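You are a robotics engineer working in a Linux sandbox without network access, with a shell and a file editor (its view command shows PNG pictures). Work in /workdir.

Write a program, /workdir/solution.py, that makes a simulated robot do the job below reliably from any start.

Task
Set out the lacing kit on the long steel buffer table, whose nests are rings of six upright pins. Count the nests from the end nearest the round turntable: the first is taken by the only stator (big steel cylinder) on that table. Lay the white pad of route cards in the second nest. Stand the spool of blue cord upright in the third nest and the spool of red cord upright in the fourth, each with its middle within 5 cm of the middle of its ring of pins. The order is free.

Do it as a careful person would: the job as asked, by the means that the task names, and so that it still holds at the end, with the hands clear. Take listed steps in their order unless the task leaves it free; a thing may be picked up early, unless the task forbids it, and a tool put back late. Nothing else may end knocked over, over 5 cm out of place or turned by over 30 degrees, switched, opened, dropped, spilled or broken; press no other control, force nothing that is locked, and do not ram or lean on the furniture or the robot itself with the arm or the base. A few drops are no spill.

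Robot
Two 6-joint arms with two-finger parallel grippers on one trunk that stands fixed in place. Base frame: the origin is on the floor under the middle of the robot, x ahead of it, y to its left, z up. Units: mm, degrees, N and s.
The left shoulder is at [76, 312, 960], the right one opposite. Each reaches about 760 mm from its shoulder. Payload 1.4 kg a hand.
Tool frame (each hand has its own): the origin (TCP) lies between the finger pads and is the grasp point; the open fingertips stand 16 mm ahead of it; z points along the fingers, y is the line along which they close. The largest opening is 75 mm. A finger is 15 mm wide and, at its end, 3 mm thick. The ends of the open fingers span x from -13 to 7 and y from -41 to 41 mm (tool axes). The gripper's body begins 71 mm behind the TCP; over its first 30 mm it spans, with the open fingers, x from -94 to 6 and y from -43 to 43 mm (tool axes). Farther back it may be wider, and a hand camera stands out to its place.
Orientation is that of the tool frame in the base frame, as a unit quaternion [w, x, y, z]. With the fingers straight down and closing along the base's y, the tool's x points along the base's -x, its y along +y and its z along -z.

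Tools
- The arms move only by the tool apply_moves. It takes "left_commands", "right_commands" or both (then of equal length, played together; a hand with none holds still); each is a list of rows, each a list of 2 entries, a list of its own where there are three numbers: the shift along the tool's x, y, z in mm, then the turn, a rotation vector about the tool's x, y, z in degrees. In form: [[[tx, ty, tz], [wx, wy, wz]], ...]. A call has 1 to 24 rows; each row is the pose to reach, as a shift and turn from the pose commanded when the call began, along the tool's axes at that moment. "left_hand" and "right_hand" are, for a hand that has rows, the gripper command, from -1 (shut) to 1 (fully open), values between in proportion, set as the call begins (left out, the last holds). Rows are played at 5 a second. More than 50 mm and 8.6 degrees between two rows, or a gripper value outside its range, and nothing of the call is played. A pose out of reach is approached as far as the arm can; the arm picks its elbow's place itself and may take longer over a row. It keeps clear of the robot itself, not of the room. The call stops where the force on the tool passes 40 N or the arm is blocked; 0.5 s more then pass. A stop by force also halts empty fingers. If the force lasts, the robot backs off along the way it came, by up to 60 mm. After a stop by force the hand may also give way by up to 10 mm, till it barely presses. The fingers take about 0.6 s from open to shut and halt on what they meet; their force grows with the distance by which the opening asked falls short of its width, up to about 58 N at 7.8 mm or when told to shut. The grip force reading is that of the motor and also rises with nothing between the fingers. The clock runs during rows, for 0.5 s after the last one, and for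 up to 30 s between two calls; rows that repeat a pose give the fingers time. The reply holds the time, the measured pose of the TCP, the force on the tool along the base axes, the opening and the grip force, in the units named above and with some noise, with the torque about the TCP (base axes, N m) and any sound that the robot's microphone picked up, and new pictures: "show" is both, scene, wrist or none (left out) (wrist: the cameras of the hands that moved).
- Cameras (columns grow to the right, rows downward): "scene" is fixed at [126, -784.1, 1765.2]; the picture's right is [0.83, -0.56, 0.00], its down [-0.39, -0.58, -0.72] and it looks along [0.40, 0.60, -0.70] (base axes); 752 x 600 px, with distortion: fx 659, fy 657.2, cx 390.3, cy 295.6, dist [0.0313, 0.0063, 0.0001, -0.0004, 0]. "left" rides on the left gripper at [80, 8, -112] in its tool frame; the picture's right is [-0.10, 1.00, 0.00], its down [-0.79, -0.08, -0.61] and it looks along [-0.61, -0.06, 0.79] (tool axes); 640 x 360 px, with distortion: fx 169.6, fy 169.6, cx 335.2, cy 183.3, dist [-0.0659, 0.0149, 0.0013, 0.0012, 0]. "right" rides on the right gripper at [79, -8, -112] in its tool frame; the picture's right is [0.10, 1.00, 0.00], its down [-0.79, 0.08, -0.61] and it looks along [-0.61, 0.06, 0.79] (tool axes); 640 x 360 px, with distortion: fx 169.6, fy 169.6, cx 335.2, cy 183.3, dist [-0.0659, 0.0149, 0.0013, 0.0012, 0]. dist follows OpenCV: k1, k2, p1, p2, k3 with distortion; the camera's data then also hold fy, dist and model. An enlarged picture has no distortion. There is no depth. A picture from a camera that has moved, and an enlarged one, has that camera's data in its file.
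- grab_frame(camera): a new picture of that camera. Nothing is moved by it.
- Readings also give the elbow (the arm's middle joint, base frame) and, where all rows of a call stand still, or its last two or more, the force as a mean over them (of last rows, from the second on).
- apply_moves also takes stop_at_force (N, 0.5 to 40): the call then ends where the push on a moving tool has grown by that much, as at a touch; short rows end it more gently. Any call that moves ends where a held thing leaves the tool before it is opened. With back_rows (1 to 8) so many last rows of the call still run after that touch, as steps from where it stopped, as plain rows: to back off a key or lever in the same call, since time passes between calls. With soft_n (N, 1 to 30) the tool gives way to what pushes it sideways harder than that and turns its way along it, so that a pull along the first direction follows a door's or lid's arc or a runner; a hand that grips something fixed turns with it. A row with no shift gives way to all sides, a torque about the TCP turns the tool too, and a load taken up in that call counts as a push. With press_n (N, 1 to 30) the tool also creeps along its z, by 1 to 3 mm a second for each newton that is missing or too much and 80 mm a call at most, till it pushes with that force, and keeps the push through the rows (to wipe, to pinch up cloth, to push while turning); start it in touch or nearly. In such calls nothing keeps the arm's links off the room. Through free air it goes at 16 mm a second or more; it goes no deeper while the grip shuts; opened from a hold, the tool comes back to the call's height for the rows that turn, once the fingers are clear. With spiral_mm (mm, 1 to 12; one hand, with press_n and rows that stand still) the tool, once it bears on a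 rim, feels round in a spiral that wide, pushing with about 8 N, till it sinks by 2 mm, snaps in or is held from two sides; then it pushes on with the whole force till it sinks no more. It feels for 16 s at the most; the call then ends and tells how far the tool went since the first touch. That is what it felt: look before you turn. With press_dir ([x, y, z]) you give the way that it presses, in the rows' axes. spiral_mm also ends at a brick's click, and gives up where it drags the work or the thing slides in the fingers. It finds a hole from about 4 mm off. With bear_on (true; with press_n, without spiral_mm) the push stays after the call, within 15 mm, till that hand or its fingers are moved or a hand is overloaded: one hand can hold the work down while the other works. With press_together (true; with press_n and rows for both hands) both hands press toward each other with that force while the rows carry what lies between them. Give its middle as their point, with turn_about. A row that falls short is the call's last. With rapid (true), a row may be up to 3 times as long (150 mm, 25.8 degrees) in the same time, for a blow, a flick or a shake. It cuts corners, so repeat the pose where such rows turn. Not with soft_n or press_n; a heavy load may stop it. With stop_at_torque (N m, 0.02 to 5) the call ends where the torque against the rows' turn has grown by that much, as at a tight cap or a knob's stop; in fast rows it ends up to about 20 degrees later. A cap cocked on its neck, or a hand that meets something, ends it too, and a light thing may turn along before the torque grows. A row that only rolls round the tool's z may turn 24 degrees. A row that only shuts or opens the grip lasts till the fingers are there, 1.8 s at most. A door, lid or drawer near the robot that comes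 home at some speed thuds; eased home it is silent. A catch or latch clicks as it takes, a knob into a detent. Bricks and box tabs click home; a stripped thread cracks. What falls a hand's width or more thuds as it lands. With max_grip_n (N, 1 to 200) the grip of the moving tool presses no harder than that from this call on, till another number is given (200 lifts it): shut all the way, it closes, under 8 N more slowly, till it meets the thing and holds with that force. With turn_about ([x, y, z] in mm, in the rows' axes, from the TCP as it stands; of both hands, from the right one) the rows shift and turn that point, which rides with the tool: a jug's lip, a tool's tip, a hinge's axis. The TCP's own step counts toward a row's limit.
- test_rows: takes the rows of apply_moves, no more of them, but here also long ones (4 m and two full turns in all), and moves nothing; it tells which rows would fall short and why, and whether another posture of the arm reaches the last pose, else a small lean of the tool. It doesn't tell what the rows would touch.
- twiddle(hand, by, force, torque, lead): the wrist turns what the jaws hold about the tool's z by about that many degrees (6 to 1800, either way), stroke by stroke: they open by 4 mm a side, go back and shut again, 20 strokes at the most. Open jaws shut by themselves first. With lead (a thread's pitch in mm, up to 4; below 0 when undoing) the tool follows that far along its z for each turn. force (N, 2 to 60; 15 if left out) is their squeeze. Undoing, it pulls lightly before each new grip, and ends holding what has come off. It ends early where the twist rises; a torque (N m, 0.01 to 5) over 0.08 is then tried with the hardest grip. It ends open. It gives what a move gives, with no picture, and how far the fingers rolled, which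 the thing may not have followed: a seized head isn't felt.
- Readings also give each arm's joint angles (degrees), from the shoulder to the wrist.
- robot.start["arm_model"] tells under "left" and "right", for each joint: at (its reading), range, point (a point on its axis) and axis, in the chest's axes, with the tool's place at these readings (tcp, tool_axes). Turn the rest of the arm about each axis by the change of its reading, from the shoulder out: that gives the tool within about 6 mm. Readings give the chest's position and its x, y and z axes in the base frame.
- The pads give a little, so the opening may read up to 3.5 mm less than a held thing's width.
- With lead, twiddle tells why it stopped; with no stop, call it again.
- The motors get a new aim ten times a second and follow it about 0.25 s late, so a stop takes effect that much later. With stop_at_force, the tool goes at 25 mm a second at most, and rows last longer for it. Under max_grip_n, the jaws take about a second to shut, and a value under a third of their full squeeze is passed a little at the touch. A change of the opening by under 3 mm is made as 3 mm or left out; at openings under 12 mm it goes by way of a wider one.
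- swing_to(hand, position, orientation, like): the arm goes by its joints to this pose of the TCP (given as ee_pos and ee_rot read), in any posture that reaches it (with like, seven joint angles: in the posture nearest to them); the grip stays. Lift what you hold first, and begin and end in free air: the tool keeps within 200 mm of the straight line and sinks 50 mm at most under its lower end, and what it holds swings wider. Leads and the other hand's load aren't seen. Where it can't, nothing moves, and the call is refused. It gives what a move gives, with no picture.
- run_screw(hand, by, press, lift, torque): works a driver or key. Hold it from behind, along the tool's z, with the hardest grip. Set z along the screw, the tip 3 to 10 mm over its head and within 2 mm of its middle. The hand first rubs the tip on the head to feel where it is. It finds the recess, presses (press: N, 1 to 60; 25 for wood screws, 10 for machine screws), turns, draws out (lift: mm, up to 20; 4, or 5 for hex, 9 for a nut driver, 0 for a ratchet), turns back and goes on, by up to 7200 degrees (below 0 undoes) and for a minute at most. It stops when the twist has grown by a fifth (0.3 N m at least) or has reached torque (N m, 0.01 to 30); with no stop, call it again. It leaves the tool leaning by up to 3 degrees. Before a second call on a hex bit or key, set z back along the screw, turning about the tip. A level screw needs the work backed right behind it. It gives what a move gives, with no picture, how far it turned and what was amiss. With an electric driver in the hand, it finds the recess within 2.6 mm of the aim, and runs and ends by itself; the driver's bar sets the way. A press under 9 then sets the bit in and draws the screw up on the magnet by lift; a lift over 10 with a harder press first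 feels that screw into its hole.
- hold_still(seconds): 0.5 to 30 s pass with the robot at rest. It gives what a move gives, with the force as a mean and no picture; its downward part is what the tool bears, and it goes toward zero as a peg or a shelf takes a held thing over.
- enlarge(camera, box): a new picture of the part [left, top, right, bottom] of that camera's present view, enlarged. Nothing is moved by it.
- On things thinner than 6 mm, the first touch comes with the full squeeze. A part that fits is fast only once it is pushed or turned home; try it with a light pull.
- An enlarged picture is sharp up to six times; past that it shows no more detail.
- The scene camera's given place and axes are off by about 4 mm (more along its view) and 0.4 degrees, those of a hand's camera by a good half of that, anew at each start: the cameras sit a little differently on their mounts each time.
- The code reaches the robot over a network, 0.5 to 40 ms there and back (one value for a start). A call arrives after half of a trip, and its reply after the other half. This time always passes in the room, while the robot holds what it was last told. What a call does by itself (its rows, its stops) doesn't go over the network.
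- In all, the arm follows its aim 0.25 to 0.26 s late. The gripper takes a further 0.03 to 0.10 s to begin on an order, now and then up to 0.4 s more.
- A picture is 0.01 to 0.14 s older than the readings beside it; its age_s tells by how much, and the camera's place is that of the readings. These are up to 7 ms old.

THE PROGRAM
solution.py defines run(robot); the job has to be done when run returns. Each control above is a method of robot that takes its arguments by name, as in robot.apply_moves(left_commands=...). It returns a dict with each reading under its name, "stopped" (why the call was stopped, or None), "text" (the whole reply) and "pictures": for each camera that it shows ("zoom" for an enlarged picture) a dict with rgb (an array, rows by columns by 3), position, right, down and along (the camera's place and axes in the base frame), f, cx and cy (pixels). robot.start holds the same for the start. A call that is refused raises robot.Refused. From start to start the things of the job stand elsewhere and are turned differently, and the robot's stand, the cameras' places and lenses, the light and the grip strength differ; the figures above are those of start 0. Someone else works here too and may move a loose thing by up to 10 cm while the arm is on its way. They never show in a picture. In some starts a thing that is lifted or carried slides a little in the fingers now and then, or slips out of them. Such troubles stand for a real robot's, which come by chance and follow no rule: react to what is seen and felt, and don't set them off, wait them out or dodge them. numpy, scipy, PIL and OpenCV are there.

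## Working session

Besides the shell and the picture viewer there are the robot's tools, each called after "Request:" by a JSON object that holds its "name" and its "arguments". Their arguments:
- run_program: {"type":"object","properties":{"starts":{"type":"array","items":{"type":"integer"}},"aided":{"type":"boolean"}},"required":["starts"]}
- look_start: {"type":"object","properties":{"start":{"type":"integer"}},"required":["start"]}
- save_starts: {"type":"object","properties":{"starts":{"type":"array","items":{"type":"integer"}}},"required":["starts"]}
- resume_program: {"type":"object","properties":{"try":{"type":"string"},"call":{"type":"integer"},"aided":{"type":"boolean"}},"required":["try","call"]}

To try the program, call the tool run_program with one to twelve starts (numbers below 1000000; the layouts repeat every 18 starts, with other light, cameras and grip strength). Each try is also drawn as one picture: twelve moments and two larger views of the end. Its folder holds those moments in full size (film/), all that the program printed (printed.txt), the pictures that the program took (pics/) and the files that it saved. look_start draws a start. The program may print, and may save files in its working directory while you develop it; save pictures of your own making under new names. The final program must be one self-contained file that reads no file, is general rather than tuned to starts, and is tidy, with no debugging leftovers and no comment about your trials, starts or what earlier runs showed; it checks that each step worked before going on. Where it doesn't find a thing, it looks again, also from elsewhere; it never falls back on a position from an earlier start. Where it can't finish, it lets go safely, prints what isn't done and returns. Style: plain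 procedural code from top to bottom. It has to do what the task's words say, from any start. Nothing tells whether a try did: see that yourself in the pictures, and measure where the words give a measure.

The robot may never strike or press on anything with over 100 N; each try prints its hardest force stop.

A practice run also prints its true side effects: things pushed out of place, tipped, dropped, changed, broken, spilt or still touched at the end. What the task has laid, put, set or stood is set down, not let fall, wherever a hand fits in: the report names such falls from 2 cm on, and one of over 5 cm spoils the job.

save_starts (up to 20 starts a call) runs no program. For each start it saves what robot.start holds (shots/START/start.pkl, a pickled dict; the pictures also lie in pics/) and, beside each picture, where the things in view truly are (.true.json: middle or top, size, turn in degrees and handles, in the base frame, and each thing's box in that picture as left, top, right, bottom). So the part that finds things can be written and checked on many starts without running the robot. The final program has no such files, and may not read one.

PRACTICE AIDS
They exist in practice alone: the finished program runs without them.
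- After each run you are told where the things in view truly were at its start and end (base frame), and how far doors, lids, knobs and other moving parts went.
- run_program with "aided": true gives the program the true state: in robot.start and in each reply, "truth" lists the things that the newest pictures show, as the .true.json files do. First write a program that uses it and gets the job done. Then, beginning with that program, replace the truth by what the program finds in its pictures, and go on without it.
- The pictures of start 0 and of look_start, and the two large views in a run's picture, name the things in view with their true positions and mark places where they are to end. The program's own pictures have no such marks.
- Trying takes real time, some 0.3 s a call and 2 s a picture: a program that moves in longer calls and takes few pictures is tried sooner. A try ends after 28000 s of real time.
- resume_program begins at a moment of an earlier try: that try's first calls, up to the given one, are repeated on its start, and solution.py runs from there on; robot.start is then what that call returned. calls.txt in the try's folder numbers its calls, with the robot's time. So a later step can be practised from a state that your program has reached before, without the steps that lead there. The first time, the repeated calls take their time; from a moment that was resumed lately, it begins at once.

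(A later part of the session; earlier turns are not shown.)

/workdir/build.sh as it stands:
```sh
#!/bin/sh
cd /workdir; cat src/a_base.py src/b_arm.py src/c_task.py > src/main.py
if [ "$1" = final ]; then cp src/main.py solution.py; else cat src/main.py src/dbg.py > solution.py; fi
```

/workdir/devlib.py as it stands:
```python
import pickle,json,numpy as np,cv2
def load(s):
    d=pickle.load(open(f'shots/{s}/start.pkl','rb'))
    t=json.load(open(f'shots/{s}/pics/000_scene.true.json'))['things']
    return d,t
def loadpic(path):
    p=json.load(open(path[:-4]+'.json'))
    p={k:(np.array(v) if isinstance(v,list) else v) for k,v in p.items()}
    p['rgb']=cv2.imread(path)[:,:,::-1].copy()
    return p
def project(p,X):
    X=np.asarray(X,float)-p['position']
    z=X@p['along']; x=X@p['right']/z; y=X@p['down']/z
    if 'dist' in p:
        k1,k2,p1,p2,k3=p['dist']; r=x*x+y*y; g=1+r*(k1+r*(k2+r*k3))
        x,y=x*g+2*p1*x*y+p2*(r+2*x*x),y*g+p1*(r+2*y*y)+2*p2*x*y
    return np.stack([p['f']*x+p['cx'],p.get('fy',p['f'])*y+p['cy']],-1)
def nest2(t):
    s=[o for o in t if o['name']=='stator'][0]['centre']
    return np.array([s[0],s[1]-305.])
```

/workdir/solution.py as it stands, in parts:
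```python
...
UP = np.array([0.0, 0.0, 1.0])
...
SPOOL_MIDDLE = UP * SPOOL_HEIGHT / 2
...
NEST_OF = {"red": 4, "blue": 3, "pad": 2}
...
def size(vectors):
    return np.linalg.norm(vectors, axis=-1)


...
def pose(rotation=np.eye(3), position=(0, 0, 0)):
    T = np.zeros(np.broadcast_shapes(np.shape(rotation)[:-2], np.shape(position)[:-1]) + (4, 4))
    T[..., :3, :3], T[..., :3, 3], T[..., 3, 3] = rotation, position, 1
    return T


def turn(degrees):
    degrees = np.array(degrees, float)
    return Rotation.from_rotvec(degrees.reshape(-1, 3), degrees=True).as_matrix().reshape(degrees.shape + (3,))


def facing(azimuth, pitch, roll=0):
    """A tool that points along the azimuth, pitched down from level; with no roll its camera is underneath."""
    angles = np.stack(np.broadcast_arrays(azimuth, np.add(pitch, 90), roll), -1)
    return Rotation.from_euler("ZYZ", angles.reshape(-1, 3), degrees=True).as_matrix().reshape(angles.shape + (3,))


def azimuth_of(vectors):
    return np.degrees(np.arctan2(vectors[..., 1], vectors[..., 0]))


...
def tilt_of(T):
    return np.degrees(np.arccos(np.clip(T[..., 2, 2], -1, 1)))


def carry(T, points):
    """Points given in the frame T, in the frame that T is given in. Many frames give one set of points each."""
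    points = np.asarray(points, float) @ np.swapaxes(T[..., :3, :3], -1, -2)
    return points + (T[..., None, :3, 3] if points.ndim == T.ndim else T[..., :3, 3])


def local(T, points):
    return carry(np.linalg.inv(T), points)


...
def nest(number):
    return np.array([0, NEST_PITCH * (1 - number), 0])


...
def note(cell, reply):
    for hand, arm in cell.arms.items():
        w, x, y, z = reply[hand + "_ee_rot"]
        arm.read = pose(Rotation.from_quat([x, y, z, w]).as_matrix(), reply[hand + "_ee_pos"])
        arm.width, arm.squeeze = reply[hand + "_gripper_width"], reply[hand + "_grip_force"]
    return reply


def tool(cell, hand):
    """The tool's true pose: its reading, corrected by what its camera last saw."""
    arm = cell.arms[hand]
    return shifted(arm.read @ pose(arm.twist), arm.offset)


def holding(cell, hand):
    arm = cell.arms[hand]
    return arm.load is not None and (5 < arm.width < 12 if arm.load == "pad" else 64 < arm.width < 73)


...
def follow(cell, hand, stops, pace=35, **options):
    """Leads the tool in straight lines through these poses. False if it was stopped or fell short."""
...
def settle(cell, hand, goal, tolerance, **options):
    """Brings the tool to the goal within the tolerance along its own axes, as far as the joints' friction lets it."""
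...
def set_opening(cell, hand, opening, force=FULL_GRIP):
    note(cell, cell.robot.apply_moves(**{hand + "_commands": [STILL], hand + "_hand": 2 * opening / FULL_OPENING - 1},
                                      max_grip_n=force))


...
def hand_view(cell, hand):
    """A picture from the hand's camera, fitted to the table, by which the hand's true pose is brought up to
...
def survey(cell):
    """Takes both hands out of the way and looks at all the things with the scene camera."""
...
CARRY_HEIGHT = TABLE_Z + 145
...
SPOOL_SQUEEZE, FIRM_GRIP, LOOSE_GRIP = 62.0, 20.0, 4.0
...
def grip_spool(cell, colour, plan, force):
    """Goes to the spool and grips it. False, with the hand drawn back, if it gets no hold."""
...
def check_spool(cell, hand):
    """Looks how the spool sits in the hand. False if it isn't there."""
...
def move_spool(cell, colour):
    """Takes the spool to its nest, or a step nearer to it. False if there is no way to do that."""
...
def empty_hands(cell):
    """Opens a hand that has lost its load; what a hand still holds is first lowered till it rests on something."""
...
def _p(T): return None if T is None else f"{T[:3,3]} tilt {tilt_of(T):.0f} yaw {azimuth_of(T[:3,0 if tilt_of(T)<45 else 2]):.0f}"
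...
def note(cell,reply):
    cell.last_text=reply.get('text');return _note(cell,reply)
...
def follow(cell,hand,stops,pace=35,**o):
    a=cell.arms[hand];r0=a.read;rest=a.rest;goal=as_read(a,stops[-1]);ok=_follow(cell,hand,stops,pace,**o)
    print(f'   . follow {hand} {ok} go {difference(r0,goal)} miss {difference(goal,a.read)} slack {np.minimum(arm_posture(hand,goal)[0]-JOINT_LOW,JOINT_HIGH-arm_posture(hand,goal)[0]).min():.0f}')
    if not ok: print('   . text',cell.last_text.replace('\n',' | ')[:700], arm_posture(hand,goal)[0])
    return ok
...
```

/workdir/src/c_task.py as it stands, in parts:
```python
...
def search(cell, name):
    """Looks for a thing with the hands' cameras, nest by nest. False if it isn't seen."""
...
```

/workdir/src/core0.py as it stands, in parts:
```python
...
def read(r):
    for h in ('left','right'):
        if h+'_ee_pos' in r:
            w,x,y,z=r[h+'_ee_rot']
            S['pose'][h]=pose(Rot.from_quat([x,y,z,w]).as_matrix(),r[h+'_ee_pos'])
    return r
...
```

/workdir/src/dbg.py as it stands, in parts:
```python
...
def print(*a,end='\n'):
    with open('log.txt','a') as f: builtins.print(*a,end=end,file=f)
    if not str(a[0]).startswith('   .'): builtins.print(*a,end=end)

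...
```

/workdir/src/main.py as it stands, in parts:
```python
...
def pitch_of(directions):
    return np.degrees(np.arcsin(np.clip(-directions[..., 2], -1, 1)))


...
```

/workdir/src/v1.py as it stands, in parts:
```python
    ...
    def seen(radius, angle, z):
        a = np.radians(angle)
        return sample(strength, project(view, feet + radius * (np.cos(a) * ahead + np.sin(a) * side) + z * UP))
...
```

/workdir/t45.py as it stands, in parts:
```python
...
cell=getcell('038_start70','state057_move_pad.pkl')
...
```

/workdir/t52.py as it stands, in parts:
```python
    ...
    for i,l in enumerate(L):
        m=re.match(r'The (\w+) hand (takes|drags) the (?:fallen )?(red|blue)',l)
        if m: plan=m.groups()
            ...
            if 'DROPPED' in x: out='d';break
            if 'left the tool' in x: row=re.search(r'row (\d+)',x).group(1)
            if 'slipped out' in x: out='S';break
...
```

```bash
cd /workdir; cat > t53.py <<'EOF'
exec(open('off.py').read())
import re
for f in sorted(glob.glob('runs/0[1-4]*/log.txt')):
    r=f.split('/')[1]
    if r[:3]=='034': continue
    L=open(f).read().split('\n');plan=None;pitch=None
    for i,l in enumerate(L):
        m=re.match(r'The (\w+) hand (takes|drags) the (?:fallen )?(red|blue)',l)
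        if m: plan=m.groups()
        m=re.search(r'plan_spool .*? take p (-?\d+) seat \[(.*?)\] toolpitch (-?\d+) az (-?\d+)',l)
        if m: pitch=(int(m.group(1)),m.group(2),int(m.group(3)),int(m.group(4)))
        if 'left the tool' in l and plan:
            t=L[i+1];h=plan[0]
            try:
                pos=np.array(eval(re.search(h+r'_ee_pos: (\[.*?\])',t).group(1)));w,x,y,z=eval(re.search(h+r'_ee_rot: (\[.*?\])',t).group(1))
            except Exception: 
                pos=None
            fl=[x for x in L[:i] if 'find '+plan[2] in x][-1];nx=[x for x in L[i:] if 'find '+plan[2] in x][0]
            fo=[x for x in L[i-3:i+3] if 'follow' in x and 'False' in x]
            g=lambda s:re.sub(r'\s+',' ',s.split(plan[2])[1].split(' yaw')[0])
            zz=None if pos is None else Rotation.from_quat([x,y,z,w]).as_matrix()[:,2]
            print(r,h[0],plan[2][0],'row',re.search(r'row (\d+)',l).group(1),pitch,'|',pos, None if zz is None else round(float(pitch_of(zz))),'|',g(fl),'->',g(nx))
EOF
python t53.py
```

```text
023_start11 r r row 7 None | None None |  [ 503.3 -248.2 1000. ] tilt 0 ->  [ 500.3 -164.2 1000. ] tilt 0
023_start11 r r row 2 None | None None |  [ 499.2 -166.8 1000. ] tilt 0 ->  [ 536.5 -252.5 1035. ] tilt 90
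024_start20 l b row 8 None | None None |  [569.3 87.6 998.2] tilt 0 ->  [584.8 93.5 999.2] tilt 0
028_start1 l b row 4 (-38, '-2. -4.', 52, -35) | None None |  [ 486.5 121.2 1033.6] tilt 90 ->  [502.6 92.2 998.7] tilt 0
028_start10 r b row 16 (-37, '-4.  2.', 48, -31) | None None |  [ 512. -218.8 1032.2] tilt 90 ->  [ 503. -193.7 998.8] tilt 0
028_start5 r b row 9 (28, '-10. -12.', 28, 18) | None None |  [493.8 93.6 998.5] tilt 0 ->  [ 519.1 138.1 1000. ] tilt 0
028_start9 r b row 8 (32, '-10. -12.', 32, 31) | None None |  [445.8 144.6 998.4] tilt 0 ->  [ 448.3 167.3 1000.2] tilt 0
031_start61 r r row 16 (44, '-10. -12.', 44, 21) | None None |  [ 575. -165.8 998.7] tilt 0 ->  [ 477.2 -454.3 1000. ] tilt 0
031_start63 r r row 7 (48, '-10. -12.', 48, -3) | None None |  [ 509.7 -225. 998.6] tilt 0 ->  [ 511.7 -227.9 999.3] tilt 0
031_start63 r b row 18 (32, '-10. -12.', 32, 31) | None None |  [438.7 134.5 998.4] tilt 0 ->  [ 487.2 -166.1 1034.7] tilt 90
035_start61 r b row 3 (32, ' -4. -12.', 32, 50) | None None |  [500.2 49. 997.6] tilt 0 ->  [498.3 38. 999.2] tilt 0
038_start66 r r row 8 (40, '-17. -12.', 40, -15) | None None |  [ 523.1 -126.6 998.6] tilt 0 ->  [ 524.4 -128.6 999.5] tilt 0
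038_start69 r b row 8 (40, '-17. -12.', 40, 27) | None None |  [440.8 76.8 998.9] tilt 0 ->  [ 424.4 77.4 1034.6] tilt 90
038_start70 l b row 8 (28, '-10. -12.', 28, -14) | None None |  [585.9 229.4 998.3] tilt 0 ->  [ 562. 119.6 1035.3] tilt 90
041_start0 r b row 8 (28, '-17. -12.', 28, 27) | None None |  [485.2 127.9 998.3] tilt 0 ->  [ 508.4 140.2 1034.1] tilt 90
041_start11 l b row 5 (40, '-17. -12.', 40, -16) | None None |  [542.9 108.3 999.3] tilt 0 ->  [ 521.7 69.5 1000. ] tilt 0
041_start2 r b row 1 (32, '-17. -12.', 32, 38) | None None |  [530.4 71.9 998.5] tilt 0 ->  [ 596.1 62.1 1034.5] tilt 90
041_start9 r b row 7 (40, '-17. -12.', 40, -24) | None None |  [ 465.7 -121.1 998.6] tilt 0 ->  [ 465.8 -116.1 1000. ] tilt 0
043_start11 r r row 5 (26, '-4.  2.', 64, -59) | None None |  [ 491.9 -494. 1032.7] tilt 90 ->  [ 476.9 -417.8 999.4] tilt 0
043_start8 l b row 9 (36, '-17. -12.', 36, -28) | None None |  [567.3 92.3 998.4] tilt 0 ->  [ 525.7 119.2 1034.6] tilt 90
043_start8 l b row 12 (-25, '-4.  2.', 60, 33) | None None |  [ 514.5 99.4 1032.5] tilt 90 ->  [ 541.6 204.1 1000. ] tilt 0
043_start8 r b row 8 (32, '-17. -12.', 32, 40) | None None |  [525.7 85.9 998.9] tilt 0 ->  [ 502.5 127. 1000. ] tilt 0
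043_start8 r b row 8 (28, '-17. -12.', 28, 26) | None None |  [504.2 128. 998.2] tilt 0 ->  [ 539.2 162.9 1000.2] tilt 0
043_start8 l b row 6 (40, '-17. -12.', 40, -16) | None None |  [540.6 163.9 998.2] tilt 0 ->  [ 592.2 88.2 1034.9] tilt 90
043_start8 l b row 20 (0, '-4.  2.', 60, -29) | None None |  [ 594.8 89.2 1032.2] tilt 90 ->  [ 551.9 43.9 1033.9] tilt 90
```

```bash
cd /workdir; cat > drop2.py <<'EOF'

_carry=carry_spool;_K=[0]
def carry_spool(cell,colour,plan):
    if tilt_of(plan.spool)>10 or _K[0]>=6 or size(local(cell.table,plan.spool[:3,3])[:2]-nest(3)[:2])>50: return _carry(cell,colour,plan)
    hand=plan.hand
    if not grip_spool(cell,colour,plan,FIRM_GRIP): return
    tilt=10*((_K[0]+int(cell.table[0,3]*1000))%2);_K[0]+=1
    T=tool(cell,hand);z=T[:3,2];S=cell.things[colour][:3,3].copy()
    up=pose(facing(azimuth_of(z),pitch_of(z)-tilt),T[:3,3]*[1,1,0]+CARRY_HEIGHT*UP)
    if not (follow(cell,hand,[up],12) and settle(cell,hand,up,12)): return
    set_opening(cell,hand,62,1);cell.robot.hold_still(seconds=1);note(cell,cell.robot.hold_still(seconds=0.5));how='weak'
    if holding(cell,hand): set_opening(cell,hand,72);cell.robot.hold_still(seconds=0.5);how='open'
    set_opening(cell,hand,62,20);empty_hands(cell);survey(cell);N=cell.things[colour]
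    print(f'EXP tilt {tilt} pitch {pitch_of(z):.0f} {how} seen {cell.seen[colour]} moved {(carry(N,SPOOL_MIDDLE)-S)[:2].round()} tilt {tilt_of(N):.0f}')
def plan_spool(cell,colour,spool,_p=plan_spool):
    p=_p(cell,colour,spool)
    if p and _K[0]<6 and tilt_of(spool)<10 and size(local(cell.table,spool[:3,3])[:2]-nest(3)[:2])>50:
        old=NEST_OF[colour];NEST_OF[colour]=3;p=_p(cell,colour,spool);NEST_OF[colour]=old
    return p
PITCHES=np.array([28,32,36,60,64,68,72])
def set_out(cell):
    for _ in range(12):
        survey(cell)
        if _K[0]>=6 or not (cell.seen['red'] or search(cell,'red')) or not move_spool(cell,'red'): break
        empty_hands(cell)
def in_place(cell,name): return False
_print=print
def print(*a,end='\n'):
    if str(a[0]).startswith(('EXP','   .')) or 'slipped' in a[0] and 0: _print(*a,end=end)
EOF
./build.sh; cat drop2.py >> solution.py; python -c "compile(open('solution.py').read(),'s','exec')"
```

```text
(no output)
```

Request:
{"name": "run_program", "arguments": {"starts": [0,1,2,3,5,7]}}

```text
start 0: the program ran to its end; ended at 599 s after 372 calls; force stops 0; side effects: none; picture: runs/044_start0/film.png
truly, at the start (base frame, mm): lacing cord spool middle [545.0, -128.0, 1039.0], turned -82.0 degrees; buffer table fourth nest top [532.0, -500.0, 1000.0], turned 90.0 degrees; lacing cord spool middle [626.0, 90.0, 1039.0], turned 172.0 degrees; buffer table third nest top [532.0, -195.0, 1000.0], turned 90.0 degrees; pad of route cards middle [530.0, 350.0, 1210.0], turned 90.0 degrees; buffer table second nest top [532.0, 110.0, 1000.0], turned 90.0 degrees; stator middle [532.0, 415.0, 1152.0], turned 78.0 degrees
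truly, at the end (base frame, mm): lacing cord spool middle [540.0, -505.0, 1039.0], turned -164.0 degrees; buffer table fourth nest top [532.0, -500.0, 1000.0], turned 90.0 degrees; lacing cord spool middle [626.0, 90.0, 1039.0], turned 172.0 degrees; buffer table third nest top [532.0, -195.0, 1000.0], turned 90.0 degrees; pad of route cards middle [530.0, 350.0, 1210.0], turned 90.0 degrees; buffer table second nest top [532.0, 110.0, 1000.0], turned 90.0 degrees; stator middle [532.0, 415.0, 1152.0], turned 78.0 degrees
EXP tilt 10 pitch 36 open seen True moved [ 34. -36.] tilt 0
EXP tilt 0 pitch 36 open seen True moved [-44. -12.] tilt 0
EXP tilt 10 pitch 36 open seen True moved [ 22. -29.] tilt 90
EXP tilt 0 pitch 35 open seen True moved [-28.  -7.] tilt 0
EXP tilt 10 pitch 36 open seen True moved [64. 10.] tilt 90
EXP tilt 0 pitch 36 open seen True moved [-3. 33.] tilt 90

start 1: the program ran to its end; ended at 207 s after 130 calls; force stops 0; side effects: spool tipped; picture: runs/044_start1/film.png
truly, at the start (base frame, mm): lacing cord spool middle [510.0, -248.0, 1039.0], turned -72.0 degrees; buffer table fourth nest top [532.0, -500.0, 1000.0], turned 90.0 degrees; lacing cord spool middle [604.0, 123.0, 1039.0], turned -48.0 degrees; buffer table third nest top [532.0, -195.0, 1000.0], turned 90.0 degrees; pad of route cards middle [530.0, 350.0, 1210.0], turned 90.0 degrees; buffer table second nest top [532.0, 110.0, 1000.0], turned 90.0 degrees; stator middle [532.0, 415.0, 1152.0], turned 78.0 degrees
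truly, at the end (base frame, mm): lacing cord spool middle [612.0, -191.0, 1035.0], turned -129.0 degrees; buffer table fourth nest top [532.0, -500.0, 1000.0], turned 90.0 degrees; lacing cord spool middle [604.0, 123.0, 1039.0], turned -48.0 degrees; buffer table third nest top [532.0, -195.0, 1000.0], turned 90.0 degrees; pad of route cards middle [530.0, 350.0, 1210.0], turned 90.0 degrees; buffer table second nest top [532.0, 110.0, 1000.0], turned 90.0 degrees; stator middle [532.0, 415.0, 1152.0], turned 78.0 degrees
EXP tilt 10 pitch 36 open seen True moved [ 28. -23.] tilt 0
EXP tilt 0 pitch 32 open seen True moved [-84. -17.] tilt 0

start 2: the program ran to its end; ended at 81 s after 52 calls; force stops 0; side effects: spool tipped; spool was dropped, not set down; lacing cord spool was let fall 8 cm into its place; picture: runs/044_start2/film.png
truly, at the start (base frame, mm): lacing cord spool middle [534.0, -169.0, 1039.0], turned 105.0 degrees; buffer table fourth nest top [532.0, -500.0, 1000.0], turned 90.0 degrees; lacing cord spool middle [568.0, 101.0, 1039.0], turned -127.0 degrees; buffer table third nest top [532.0, -195.0, 1000.0], turned 90.0 degrees; pad of route cards middle [530.0, 350.0, 1210.0], turned 90.0 degrees; buffer table second nest top [532.0, 110.0, 1000.0], turned 90.0 degrees; stator middle [532.0, 415.0, 1152.0], turned 78.0 degrees; lacing cord spool middle [532.0, -709.0, 1039.0], turned 90.0 degrees
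truly, at the end (base frame, mm): lacing cord spool middle [614.0, -132.0, 1035.0], turned 106.0 degrees; buffer table fourth nest top [532.0, -500.0, 1000.0], turned 90.0 degrees; lacing cord spool middle [568.0, 101.0, 1039.0], turned -127.0 degrees; buffer table third nest top [532.0, -195.0, 1000.0], turned 90.0 degrees; pad of route cards middle [530.0, 350.0, 1210.0], turned 90.0 degrees; buffer table second nest top [532.0, 110.0, 1000.0], turned 90.0 degrees; stator middle [532.0, 415.0, 1152.0], turned 78.0 degrees; lacing cord spool middle [532.0, -709.0, 1039.0], turned 90.0 degrees
EXP tilt 0 pitch 36 open seen True moved [-28.   1.] tilt 0
EXP tilt 10 pitch 36 open seen True moved [106.  35.] tilt 90

start 3: the program ran to its end; ended at 426 s after 268 calls; force stops 0; side effects: spool tipped; spool was dropped, not set down; lacing cord spool was let fall 8 cm into its place; picture: runs/044_start3/film.png
truly, at the start (base frame, mm): lacing cord spool middle [544.0, -220.0, 1039.0], turned 93.0 degrees; buffer table fourth nest top [532.0, -500.0, 1000.0], turned 90.0 degrees; lacing cord spool middle [562.0, 81.0, 1039.0], turned 5.0 degrees; buffer table third nest top [532.0, -195.0, 1000.0], turned 90.0 degrees; pad of route cards middle [530.0, 350.0, 1210.0], turned 90.0 degrees; buffer table second nest top [532.0, 110.0, 1000.0], turned 90.0 degrees; stator middle [532.0, 415.0, 1152.0], turned 78.0 degrees
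truly, at the end (base frame, mm): lacing cord spool middle [472.0, -226.0, 1035.0], turned 38.0 degrees; buffer table fourth nest top [532.0, -500.0, 1000.0], turned 90.0 degrees; lacing cord spool middle [562.0, 81.0, 1039.0], turned 5.0 degrees; buffer table third nest top [532.0, -195.0, 1000.0], turned 90.0 degrees; pad of route cards middle [530.0, 350.0, 1210.0], turned 90.0 degrees; buffer table second nest top [532.0, 110.0, 1000.0], turned 90.0 degrees; stator middle [532.0, 415.0, 1152.0], turned 78.0 degrees; lacing cord spool middle [532.0, -759.0, 1039.0], turned 90.0 degrees
EXP tilt 10 pitch 36 open seen True moved [31. 23.] tilt 0
EXP tilt 0 pitch 36 open seen True moved [-68. -16.] tilt 0
EXP tilt 10 pitch 36 open seen True moved [65.  5.] tilt 90
EXP tilt 0 pitch 36 open seen True moved [-60. -12.] tilt 0
EXP tilt 10 pitch 36 open seen True moved [ 40. -34.] tilt 0
EXP tilt 0 pitch 36 open seen True moved [-69. -32.] tilt 90

start 5: the program ran to its end; ended at 554 s after 339 calls; force stops 0; side effects: spool tipped; spool was dropped, not set down; lacing cord spool was let fall 8 cm into its place; picture: runs/044_start5/film.png
truly, at the start (base frame, mm): lacing cord spool middle [482.0, -224.0, 1039.0], turned -110.0 degrees; buffer table fourth nest top [532.0, -500.0, 1000.0], turned 90.0 degrees; lacing cord spool middle [480.0, 93.0, 1039.0], turned -116.0 degrees; buffer table third nest top [532.0, -195.0, 1000.0], turned 90.0 degrees; pad of route cards middle [530.0, 350.0, 1210.0], turned 90.0 degrees; buffer table second nest top [532.0, 110.0, 1000.0], turned 90.0 degrees; stator middle [532.0, 415.0, 1152.0], turned 78.0 degrees; lacing cord spool middle [532.0, -714.0, 1039.0], turned 90.0 degrees
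truly, at the end (base frame, mm): lacing cord spool middle [598.0, -154.0, 1035.0], turned -55.0 degrees; buffer table fourth nest top [532.0, -500.0, 1000.0], turned 90.0 degrees; lacing cord spool middle [480.0, 93.0, 1039.0], turned -116.0 degrees; buffer table third nest top [532.0, -195.0, 1000.0], turned 90.0 degrees; pad of route cards middle [530.0, 350.0, 1210.0], turned 90.0 degrees; buffer table second nest top [532.0, 110.0, 1000.0], turned 90.0 degrees; stator middle [532.0, 415.0, 1152.0], turned 78.0 degrees; lacing cord spool middle [532.0, -714.0, 1039.0], turned 90.0 degrees
EXP tilt 10 pitch 36 open seen True moved [60. 62.] tilt 90
EXP tilt 0 pitch 36 open seen True moved [-26. -16.] tilt 0
EXP tilt 10 pitch 36 open seen True moved [41. -1.] tilt 0
EXP tilt 0 pitch 32 open seen True moved [  0. -14.] tilt 0
EXP tilt 10 pitch 36 weak seen True moved [-16.  64.] tilt 90
EXP tilt 0 pitch 36 open seen True moved [58. 43.] tilt 90

start 7: the program ran to its end; ended at 387 s after 247 calls; force stops 0; side effects: spool was dropped, not set down; lacing cord spool was let fall 8 cm into its place; picture: runs/044_start7/film.png
truly, at the start (base frame, mm): lacing cord spool middle [577.0, -162.0, 1039.0], turned 8.0 degrees; buffer table fourth nest top [532.0, -500.0, 1000.0], turned 90.0 degrees; lacing cord spool middle [501.0, 51.0, 1039.0], turned 50.0 degrees; buffer table third nest top [532.0, -195.0, 1000.0], turned 90.0 degrees; pad of route cards middle [530.0, 350.0, 1210.0], turned 90.0 degrees; buffer table second nest top [532.0, 110.0, 1000.0], turned 90.0 degrees; stator middle [532.0, 415.0, 1152.0], turned 78.0 degrees
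truly, at the end (base frame, mm): lacing cord spool middle [499.0, -228.0, 1039.0], turned 6.0 degrees; buffer table fourth nest top [532.0, -500.0, 1000.0], turned 90.0 degrees; lacing cord spool middle [501.0, 51.0, 1039.0], turned 50.0 degrees; buffer table third nest top [532.0, -195.0, 1000.0], turned 90.0 degrees; pad of route cards middle [530.0, 350.0, 1210.0], turned 90.0 degrees; buffer table second nest top [532.0, 110.0, 1000.0], turned 90.0 degrees; stator middle [532.0, 415.0, 1152.0], turned 78.0 degrees; lacing cord spool middle [532.0, -769.0, 1039.0], turned 90.0 degrees
EXP tilt 10 pitch 36 open seen False moved [3. 0.] tilt 0
EXP tilt 0 pitch 36 open seen False moved [2. 1.] tilt 0
EXP tilt 10 pitch 36 open seen False moved [2. 1.] tilt 0
EXP tilt 0 pitch 36 open seen False moved [0. 1.] tilt 0
EXP tilt 10 pitch 36 open seen False moved [5. 2.] tilt 0
EXP tilt 0 pitch 32 open seen False moved [7. 2.] tilt 0
```

```bash
cd /workdir; python - <<'EOF'
s=open('drop2.py').read()
a=s.index("    tilt=10*");b=s.index("def plan_spool")
s=s[:a]+'''    tilt=[0,3,6][(_K[0]+int(cell.table[0,3]*1000))%3];_K[0]+=1
    T=tool(cell,hand);z=T[:3,2];S=cell.things[colour][:3,3].copy();arm=cell.arms[hand]
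    R=turn(azimuth_of(z)*UP);H=arm.in_hand.copy()
    lean=lambda A:np.degrees(R.T@A[:3,2])[:2].round(1)
    hand_view(cell,hand);l0=lean(tool(cell,hand)@H)
    up=pose(turn(-tilt*R[:,1])@T[:3,:3],T[:3,3]*[1,1,0]+CARRY_HEIGHT*UP)
    if not (follow(cell,hand,[up],12) and settle(cell,hand,up,12)): return
    l1=lean(tool(cell,hand)@H);check_spool(cell,hand);l2=lean(tool(cell,hand)@H);l3=lean(tool(cell,hand)@arm.in_hand)
    set_opening(cell,hand,75);cell.robot.hold_still(seconds=0.5)
    set_opening(cell,hand,62,20);empty_hands(cell);survey(cell);cell.seen[colour] or search(cell,colour);N=cell.things[colour]
    print(f'EXP {tilt} p{pitch_of(z):.0f} {l0} {l1} {l2} {l3} -> {(R.T@(carry(N,SPOOL_MIDDLE)-S))[:2].round()} {tilt_of(N):.0f}')
'''+s[b:]
open('drop2.py','w').write(s)
EOF
./build.sh; cat drop2.py >> solution.py; python -c "compile(open('solution.py').read(),'s','exec')"
```

```text
(no output)
```

Request:
{"name": "run_program", "arguments": {"starts": [0,1,2,3,5,8]}}

```text
start 0: the program ran to its end; ended at 403 s after 261 calls; force stops 0; side effects: spool was dropped, not set down; lacing cord spool was let fall 7 cm into its place; picture: runs/045_start0/film.png
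truly, at the start (base frame, mm): lacing cord spool middle [545.0, -128.0, 1039.0], turned -82.0 degrees; buffer table fourth nest top [532.0, -500.0, 1000.0], turned 90.0 degrees; lacing cord spool middle [626.0, 90.0, 1039.0], turned 172.0 degrees; buffer table third nest top [532.0, -195.0, 1000.0], turned 90.0 degrees; pad of route cards middle [530.0, 350.0, 1210.0], turned 90.0 degrees; buffer table second nest top [532.0, 110.0, 1000.0], turned 90.0 degrees; stator middle [532.0, 415.0, 1152.0], turned 78.0 degrees
truly, at the end (base frame, mm): lacing cord spool middle [557.0, -214.0, 1039.0], turned 48.0 degrees; buffer table fourth nest top [532.0, -500.0, 1000.0], turned 90.0 degrees; lacing cord spool middle [626.0, 90.0, 1039.0], turned 172.0 degrees; buffer table third nest top [532.0, -195.0, 1000.0], turned 90.0 degrees; pad of route cards middle [530.0, 350.0, 1210.0], turned 90.0 degrees; buffer table second nest top [532.0, 110.0, 1000.0], turned 90.0 degrees; stator middle [532.0, 415.0, 1152.0], turned 78.0 degrees
EXP 6 p36 [0.6 0.1] [-3.2  0.7] [-3.2  0.7] [-2.8  0.4] -> [50.  9.] 0
EXP 0 p36 [-0.2 -0.1] [1.6 0.8] [2.1 1.2] [2.1 1.2] -> [ 5. 13.] 0
EXP 6 p36 [-0.1 -0.3] [-4.4 -0.1] [-3.9  0.3] [-3.2  0.4] -> [ 65. -20.] 0
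EXP 0 p36 [-0.   0.2] [0.9 0.7] [1.2 1.3] [1.2 1.3] -> [-7. -6.] 0

start 1: the program ran to its end; ended at 552 s after 324 calls; force stops 0; side effects: none; picture: runs/045_start1/film.png
truly, at the start (base frame, mm): lacing cord spool middle [510.0, -248.0, 1039.0], turned -72.0 degrees; buffer table fourth nest top [532.0, -500.0, 1000.0], turned 90.0 degrees; lacing cord spool middle [604.0, 123.0, 1039.0], turned -48.0 degrees; buffer table third nest top [532.0, -195.0, 1000.0], turned 90.0 degrees; pad of route cards middle [530.0, 350.0, 1210.0], turned 90.0 degrees; buffer table second nest top [532.0, 110.0, 1000.0], turned 90.0 degrees; stator middle [532.0, 415.0, 1152.0], turned 78.0 degrees
truly, at the end (base frame, mm): lacing cord spool middle [528.0, -499.0, 1039.0], turned 158.0 degrees; buffer table fourth nest top [532.0, -500.0, 1000.0], turned 90.0 degrees; lacing cord spool middle [604.0, 123.0, 1039.0], turned -48.0 degrees; buffer table third nest top [532.0, -195.0, 1000.0], turned 90.0 degrees; pad of route cards middle [530.0, 350.0, 1210.0], turned 90.0 degrees; buffer table second nest top [532.0, 110.0, 1000.0], turned 90.0 degrees; stator middle [532.0, 415.0, 1152.0], turned 78.0 degrees
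EXP 6 p36 [-0.3 -0. ] [-4.4  1.5] [-4.1  1.7] [-3.9  1.6] -> [ 17. -25.] 0
EXP 0 p36 [-1.4  0. ] [0.7 0.2] [1.2 0.2] [2.1 0.3] -> [-50. -11.] 0
EXP 3 p36 [ 0.  -0.1] [-1.1 -0.2] [-1.1 -0.3] [0.1 0.5] -> [60.  9.] 0
EXP 6 p36 [-0.3 -0.2] [-4.5  0.4] [-4.7  0.6] [-3.3  0.8] -> [ 62. -19.] 0
EXP 0 p36 [0.3 0. ] [1.4 1.1] [1.5 1.2] [2.1 1.3] -> [-115.  -85.] 98
EXP 3 p36 [ 0.5 -0.1] [-1.6 -0. ] [-1.7 -0. ] [-0.1 -0.6] -> [44. -5.] 0

start 2: the program ran to its end; ended at 283 s after 182 calls; force stops 0; side effects: spool was dropped, not set down; lacing cord spool was let fall 8 cm into its place; picture: runs/045_start2/film.png
truly, at the start (base frame, mm): lacing cord spool middle [534.0, -169.0, 1039.0], turned 105.0 degrees; buffer table fourth nest top [532.0, -500.0, 1000.0], turned 90.0 degrees; lacing cord spool middle [568.0, 101.0, 1039.0], turned -127.0 degrees; buffer table third nest top [532.0, -195.0, 1000.0], turned 90.0 degrees; pad of route cards middle [530.0, 350.0, 1210.0], turned 90.0 degrees; buffer table second nest top [532.0, 110.0, 1000.0], turned 90.0 degrees; stator middle [532.0, 415.0, 1152.0], turned 78.0 degrees; lacing cord spool middle [532.0, -709.0, 1039.0], turned 90.0 degrees
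truly, at the end (base frame, mm): lacing cord spool middle [489.0, -179.0, 1039.0], turned 103.0 degrees; buffer table fourth nest top [532.0, -500.0, 1000.0], turned 90.0 degrees; lacing cord spool middle [568.0, 101.0, 1039.0], turned -127.0 degrees; buffer table third nest top [532.0, -195.0, 1000.0], turned 90.0 degrees; pad of route cards middle [530.0, 350.0, 1210.0], turned 90.0 degrees; buffer table second nest top [532.0, 110.0, 1000.0], turned 90.0 degrees; stator middle [532.0, 415.0, 1152.0], turned 78.0 degrees; lacing cord spool middle [532.0, -709.0, 1039.0], turned 90.0 degrees
EXP 3 p36 [0.  0.1] [-1.   0.4] [-1.   0.4] [-1.1  0.7] -> [ 29. -13.] 0
EXP 6 p36 [ 0.1 -0.2] [-4.4 -0.3] [-4.2 -0.2] [-5.2  0.6] -> [41. -2.] 0
EXP 0 p36 [-0.3  0.1] [1.4 1.3] [1.9 1.5] [1.8 1.4] -> [-18.  -8.] 0
EXP 3 p36 [-0.4  0.1] [-1.8  0.1] [-1.7 -0.1] [-0.7 -0.1] -> [11.  2.] 0
EXP 6 p36 [-1.2  0.1] [-4.9  0.2] [-4.6  0.1] [-4.6  0.7] -> [40.  5.] 0
EXP 0 p36 [-0.2 -0. ] [0.8 0.5] [0.9 0.6] [1.  0.7] -> [-66. -32.] 0

start 3: the program ran to its end; ended at 257 s after 165 calls; force stops 0; side effects: spool was dropped, not set down; lacing cord spool was let fall 7 cm into its place; picture: runs/045_start3/film.png
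truly, at the start (base frame, mm): lacing cord spool middle [544.0, -220.0, 1039.0], turned 93.0 degrees; buffer table fourth nest top [532.0, -500.0, 1000.0], turned 90.0 degrees; lacing cord spool middle [562.0, 81.0, 1039.0], turned 5.0 degrees; buffer table third nest top [532.0, -195.0, 1000.0], turned 90.0 degrees; pad of route cards middle [530.0, 350.0, 1210.0], turned 90.0 degrees; buffer table second nest top [532.0, 110.0, 1000.0], turned 90.0 degrees; stator middle [532.0, 415.0, 1152.0], turned 78.0 degrees
truly, at the end (base frame, mm): lacing cord spool middle [559.0, -208.0, 1039.0], turned 125.0 degrees; buffer table fourth nest top [532.0, -500.0, 1000.0], turned 90.0 degrees; lacing cord spool middle [562.0, 81.0, 1039.0], turned 5.0 degrees; buffer table third nest top [532.0, -195.0, 1000.0], turned 90.0 degrees; pad of route cards middle [530.0, 350.0, 1210.0], turned 90.0 degrees; buffer table second nest top [532.0, 110.0, 1000.0], turned 90.0 degrees; stator middle [532.0, 415.0, 1152.0], turned 78.0 degrees; lacing cord spool middle [532.0, -759.0, 1039.0], turned 90.0 degrees
EXP 6 p36 [-0.1  0.3] [-4.7  0. ] [-4.5 -0.1] [-2.9 -0.7] -> [43.  3.] 0
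EXP 0 p36 [-0.4 -0.2] [0.5 0.2] [0.9 0.3] [1.1 0.3] -> [-62. -30.] 0
EXP 3 p36 [-0.2  0.1] [-1.5  0.2] [-1.6  0.3] [-0.5 -0.2] -> [ 42. -13.] 0
EXP 6 p36 [ 0.1 -0.1] [-4.2  0.5] [-4.1  0.6] [-1.2 -0.2] -> [ 39. -10.] 0
EXP 0 p36 [ 0.2 -0. ] [1.3 1.3] [1.2 1.4] [2.1 1.2] -> [-37. -37.] 0
EXP 3 p36 [-0.5 -0. ] [-1.7  0.1] [-1.6  0.1] [-0.7  0.2] -> [ 66. -14.] 0

start 5: the program ran to its end; ended at 426 s after 272 calls; force stops 0; side effects: none; picture: runs/045_start5/film.png
truly, at the start (base frame, mm): lacing cord spool middle [482.0, -224.0, 1039.0], turned -110.0 degrees; buffer table fourth nest top [532.0, -500.0, 1000.0], turned 90.0 degrees; lacing cord spool middle [480.0, 93.0, 1039.0], turned -116.0 degrees; buffer table third nest top [532.0, -195.0, 1000.0], turned 90.0 degrees; pad of route cards middle [530.0, 350.0, 1210.0], turned 90.0 degrees; buffer table second nest top [532.0, 110.0, 1000.0], turned 90.0 degrees; stator middle [532.0, 415.0, 1152.0], turned 78.0 degrees; lacing cord spool middle [532.0, -714.0, 1039.0], turned 90.0 degrees
truly, at the end (base frame, mm): lacing cord spool middle [535.0, -502.0, 1039.0], turned -161.0 degrees; buffer table fourth nest top [532.0, -500.0, 1000.0], turned 90.0 degrees; lacing cord spool middle [480.0, 93.0, 1039.0], turned -116.0 degrees; buffer table third nest top [532.0, -195.0, 1000.0], turned 90.0 degrees; pad of route cards middle [530.0, 350.0, 1210.0], turned 90.0 degrees; buffer table second nest top [532.0, 110.0, 1000.0], turned 90.0 degrees; stator middle [532.0, 415.0, 1152.0], turned 78.0 degrees; lacing cord spool middle [532.0, -714.0, 1039.0], turned 90.0 degrees
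EXP 6 p36 [-0.3 -0.1] [-4.1  0.6] [-3.9  1. ] [-3.5  1.2] -> [ 38. -11.] 0
EXP 0 p32 [0.7 0.7] [1.3 0.8] [1.1 0.4] [2.1 0.3] -> [-78. -10.] 90
EXP 3 p36 [0.3 0.2] [-1.2  0.4] [-1.1  0.5] [ 1.1 -0.5] -> [-10.   3.] 0
EXP 6 p36 [ 0.4 -0.3] [-4.2 -0. ] [-4.3  0. ] [-4.8  0.8] -> [26. -8.] 0
EXP 0 p36 [ 0.6 -0.1] [ 0.7 -0. ] [0.7 0.8] [0.1 1.4] -> [-8. -8.] 0
EXP 3 p36 [-0.6  0. ] [-1.4 -0.4] [-1.2 -0.4] [-1.7 -1. ] -> [9. 5.] 0

start 8: the program ran to its end; ended at 439 s after 273 calls; force stops 0; side effects: lacing cord spool was let fall 3 cm into its place; picture: runs/045_start8/film.png
truly, at the start (base frame, mm): lacing cord spool middle [458.0, -220.0, 1039.0], turned -23.0 degrees; buffer table fourth nest top [532.0, -500.0, 1000.0], turned 90.0 degrees; lacing cord spool middle [563.0, 92.0, 1039.0], turned 127.0 degrees; pad of route cards middle [530.0, 350.0, 1210.0], turned 90.0 degrees; buffer table second nest top [532.0, 110.0, 1000.0], turned 90.0 degrees; stator middle [532.0, 415.0, 1152.0], turned 78.0 degrees; short-lead varnished stator middle [58.0, 867.0, 948.0], turned -84.0 degrees
truly, at the end (base frame, mm): lacing cord spool middle [581.0, -158.0, 1039.0], turned 117.0 degrees; buffer table fourth nest top [532.0, -500.0, 1000.0], turned 90.0 degrees; lacing cord spool middle [563.0, 92.0, 1039.0], turned 127.0 degrees; buffer table third nest top [532.0, -195.0, 1000.0], turned 90.0 degrees; pad of route cards middle [530.0, 350.0, 1210.0], turned 90.0 degrees; buffer table second nest top [532.0, 110.0, 1000.0], turned 90.0 degrees; stator middle [532.0, 415.0, 1152.0], turned 78.0 degrees; short-lead varnished stator middle [58.0, 867.0, 948.0], turned -84.0 degrees
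EXP 0 p36 [-0.  -0.1] [1.2 1. ] [1.6 1.6] [-3.1  1.3] -> [ 40. -19.] 0
EXP 3 p36 [0.7 0.3] [-1.7 -0.3] [-1.8 -0.5] [ 1.3 -1.6] -> [60. 30.] 90
EXP 6 p36 [-0.2 -0.3] [-5.1  0.7] [-5.  1.] [-5.7  0.8] -> [70. 33.] 0
```

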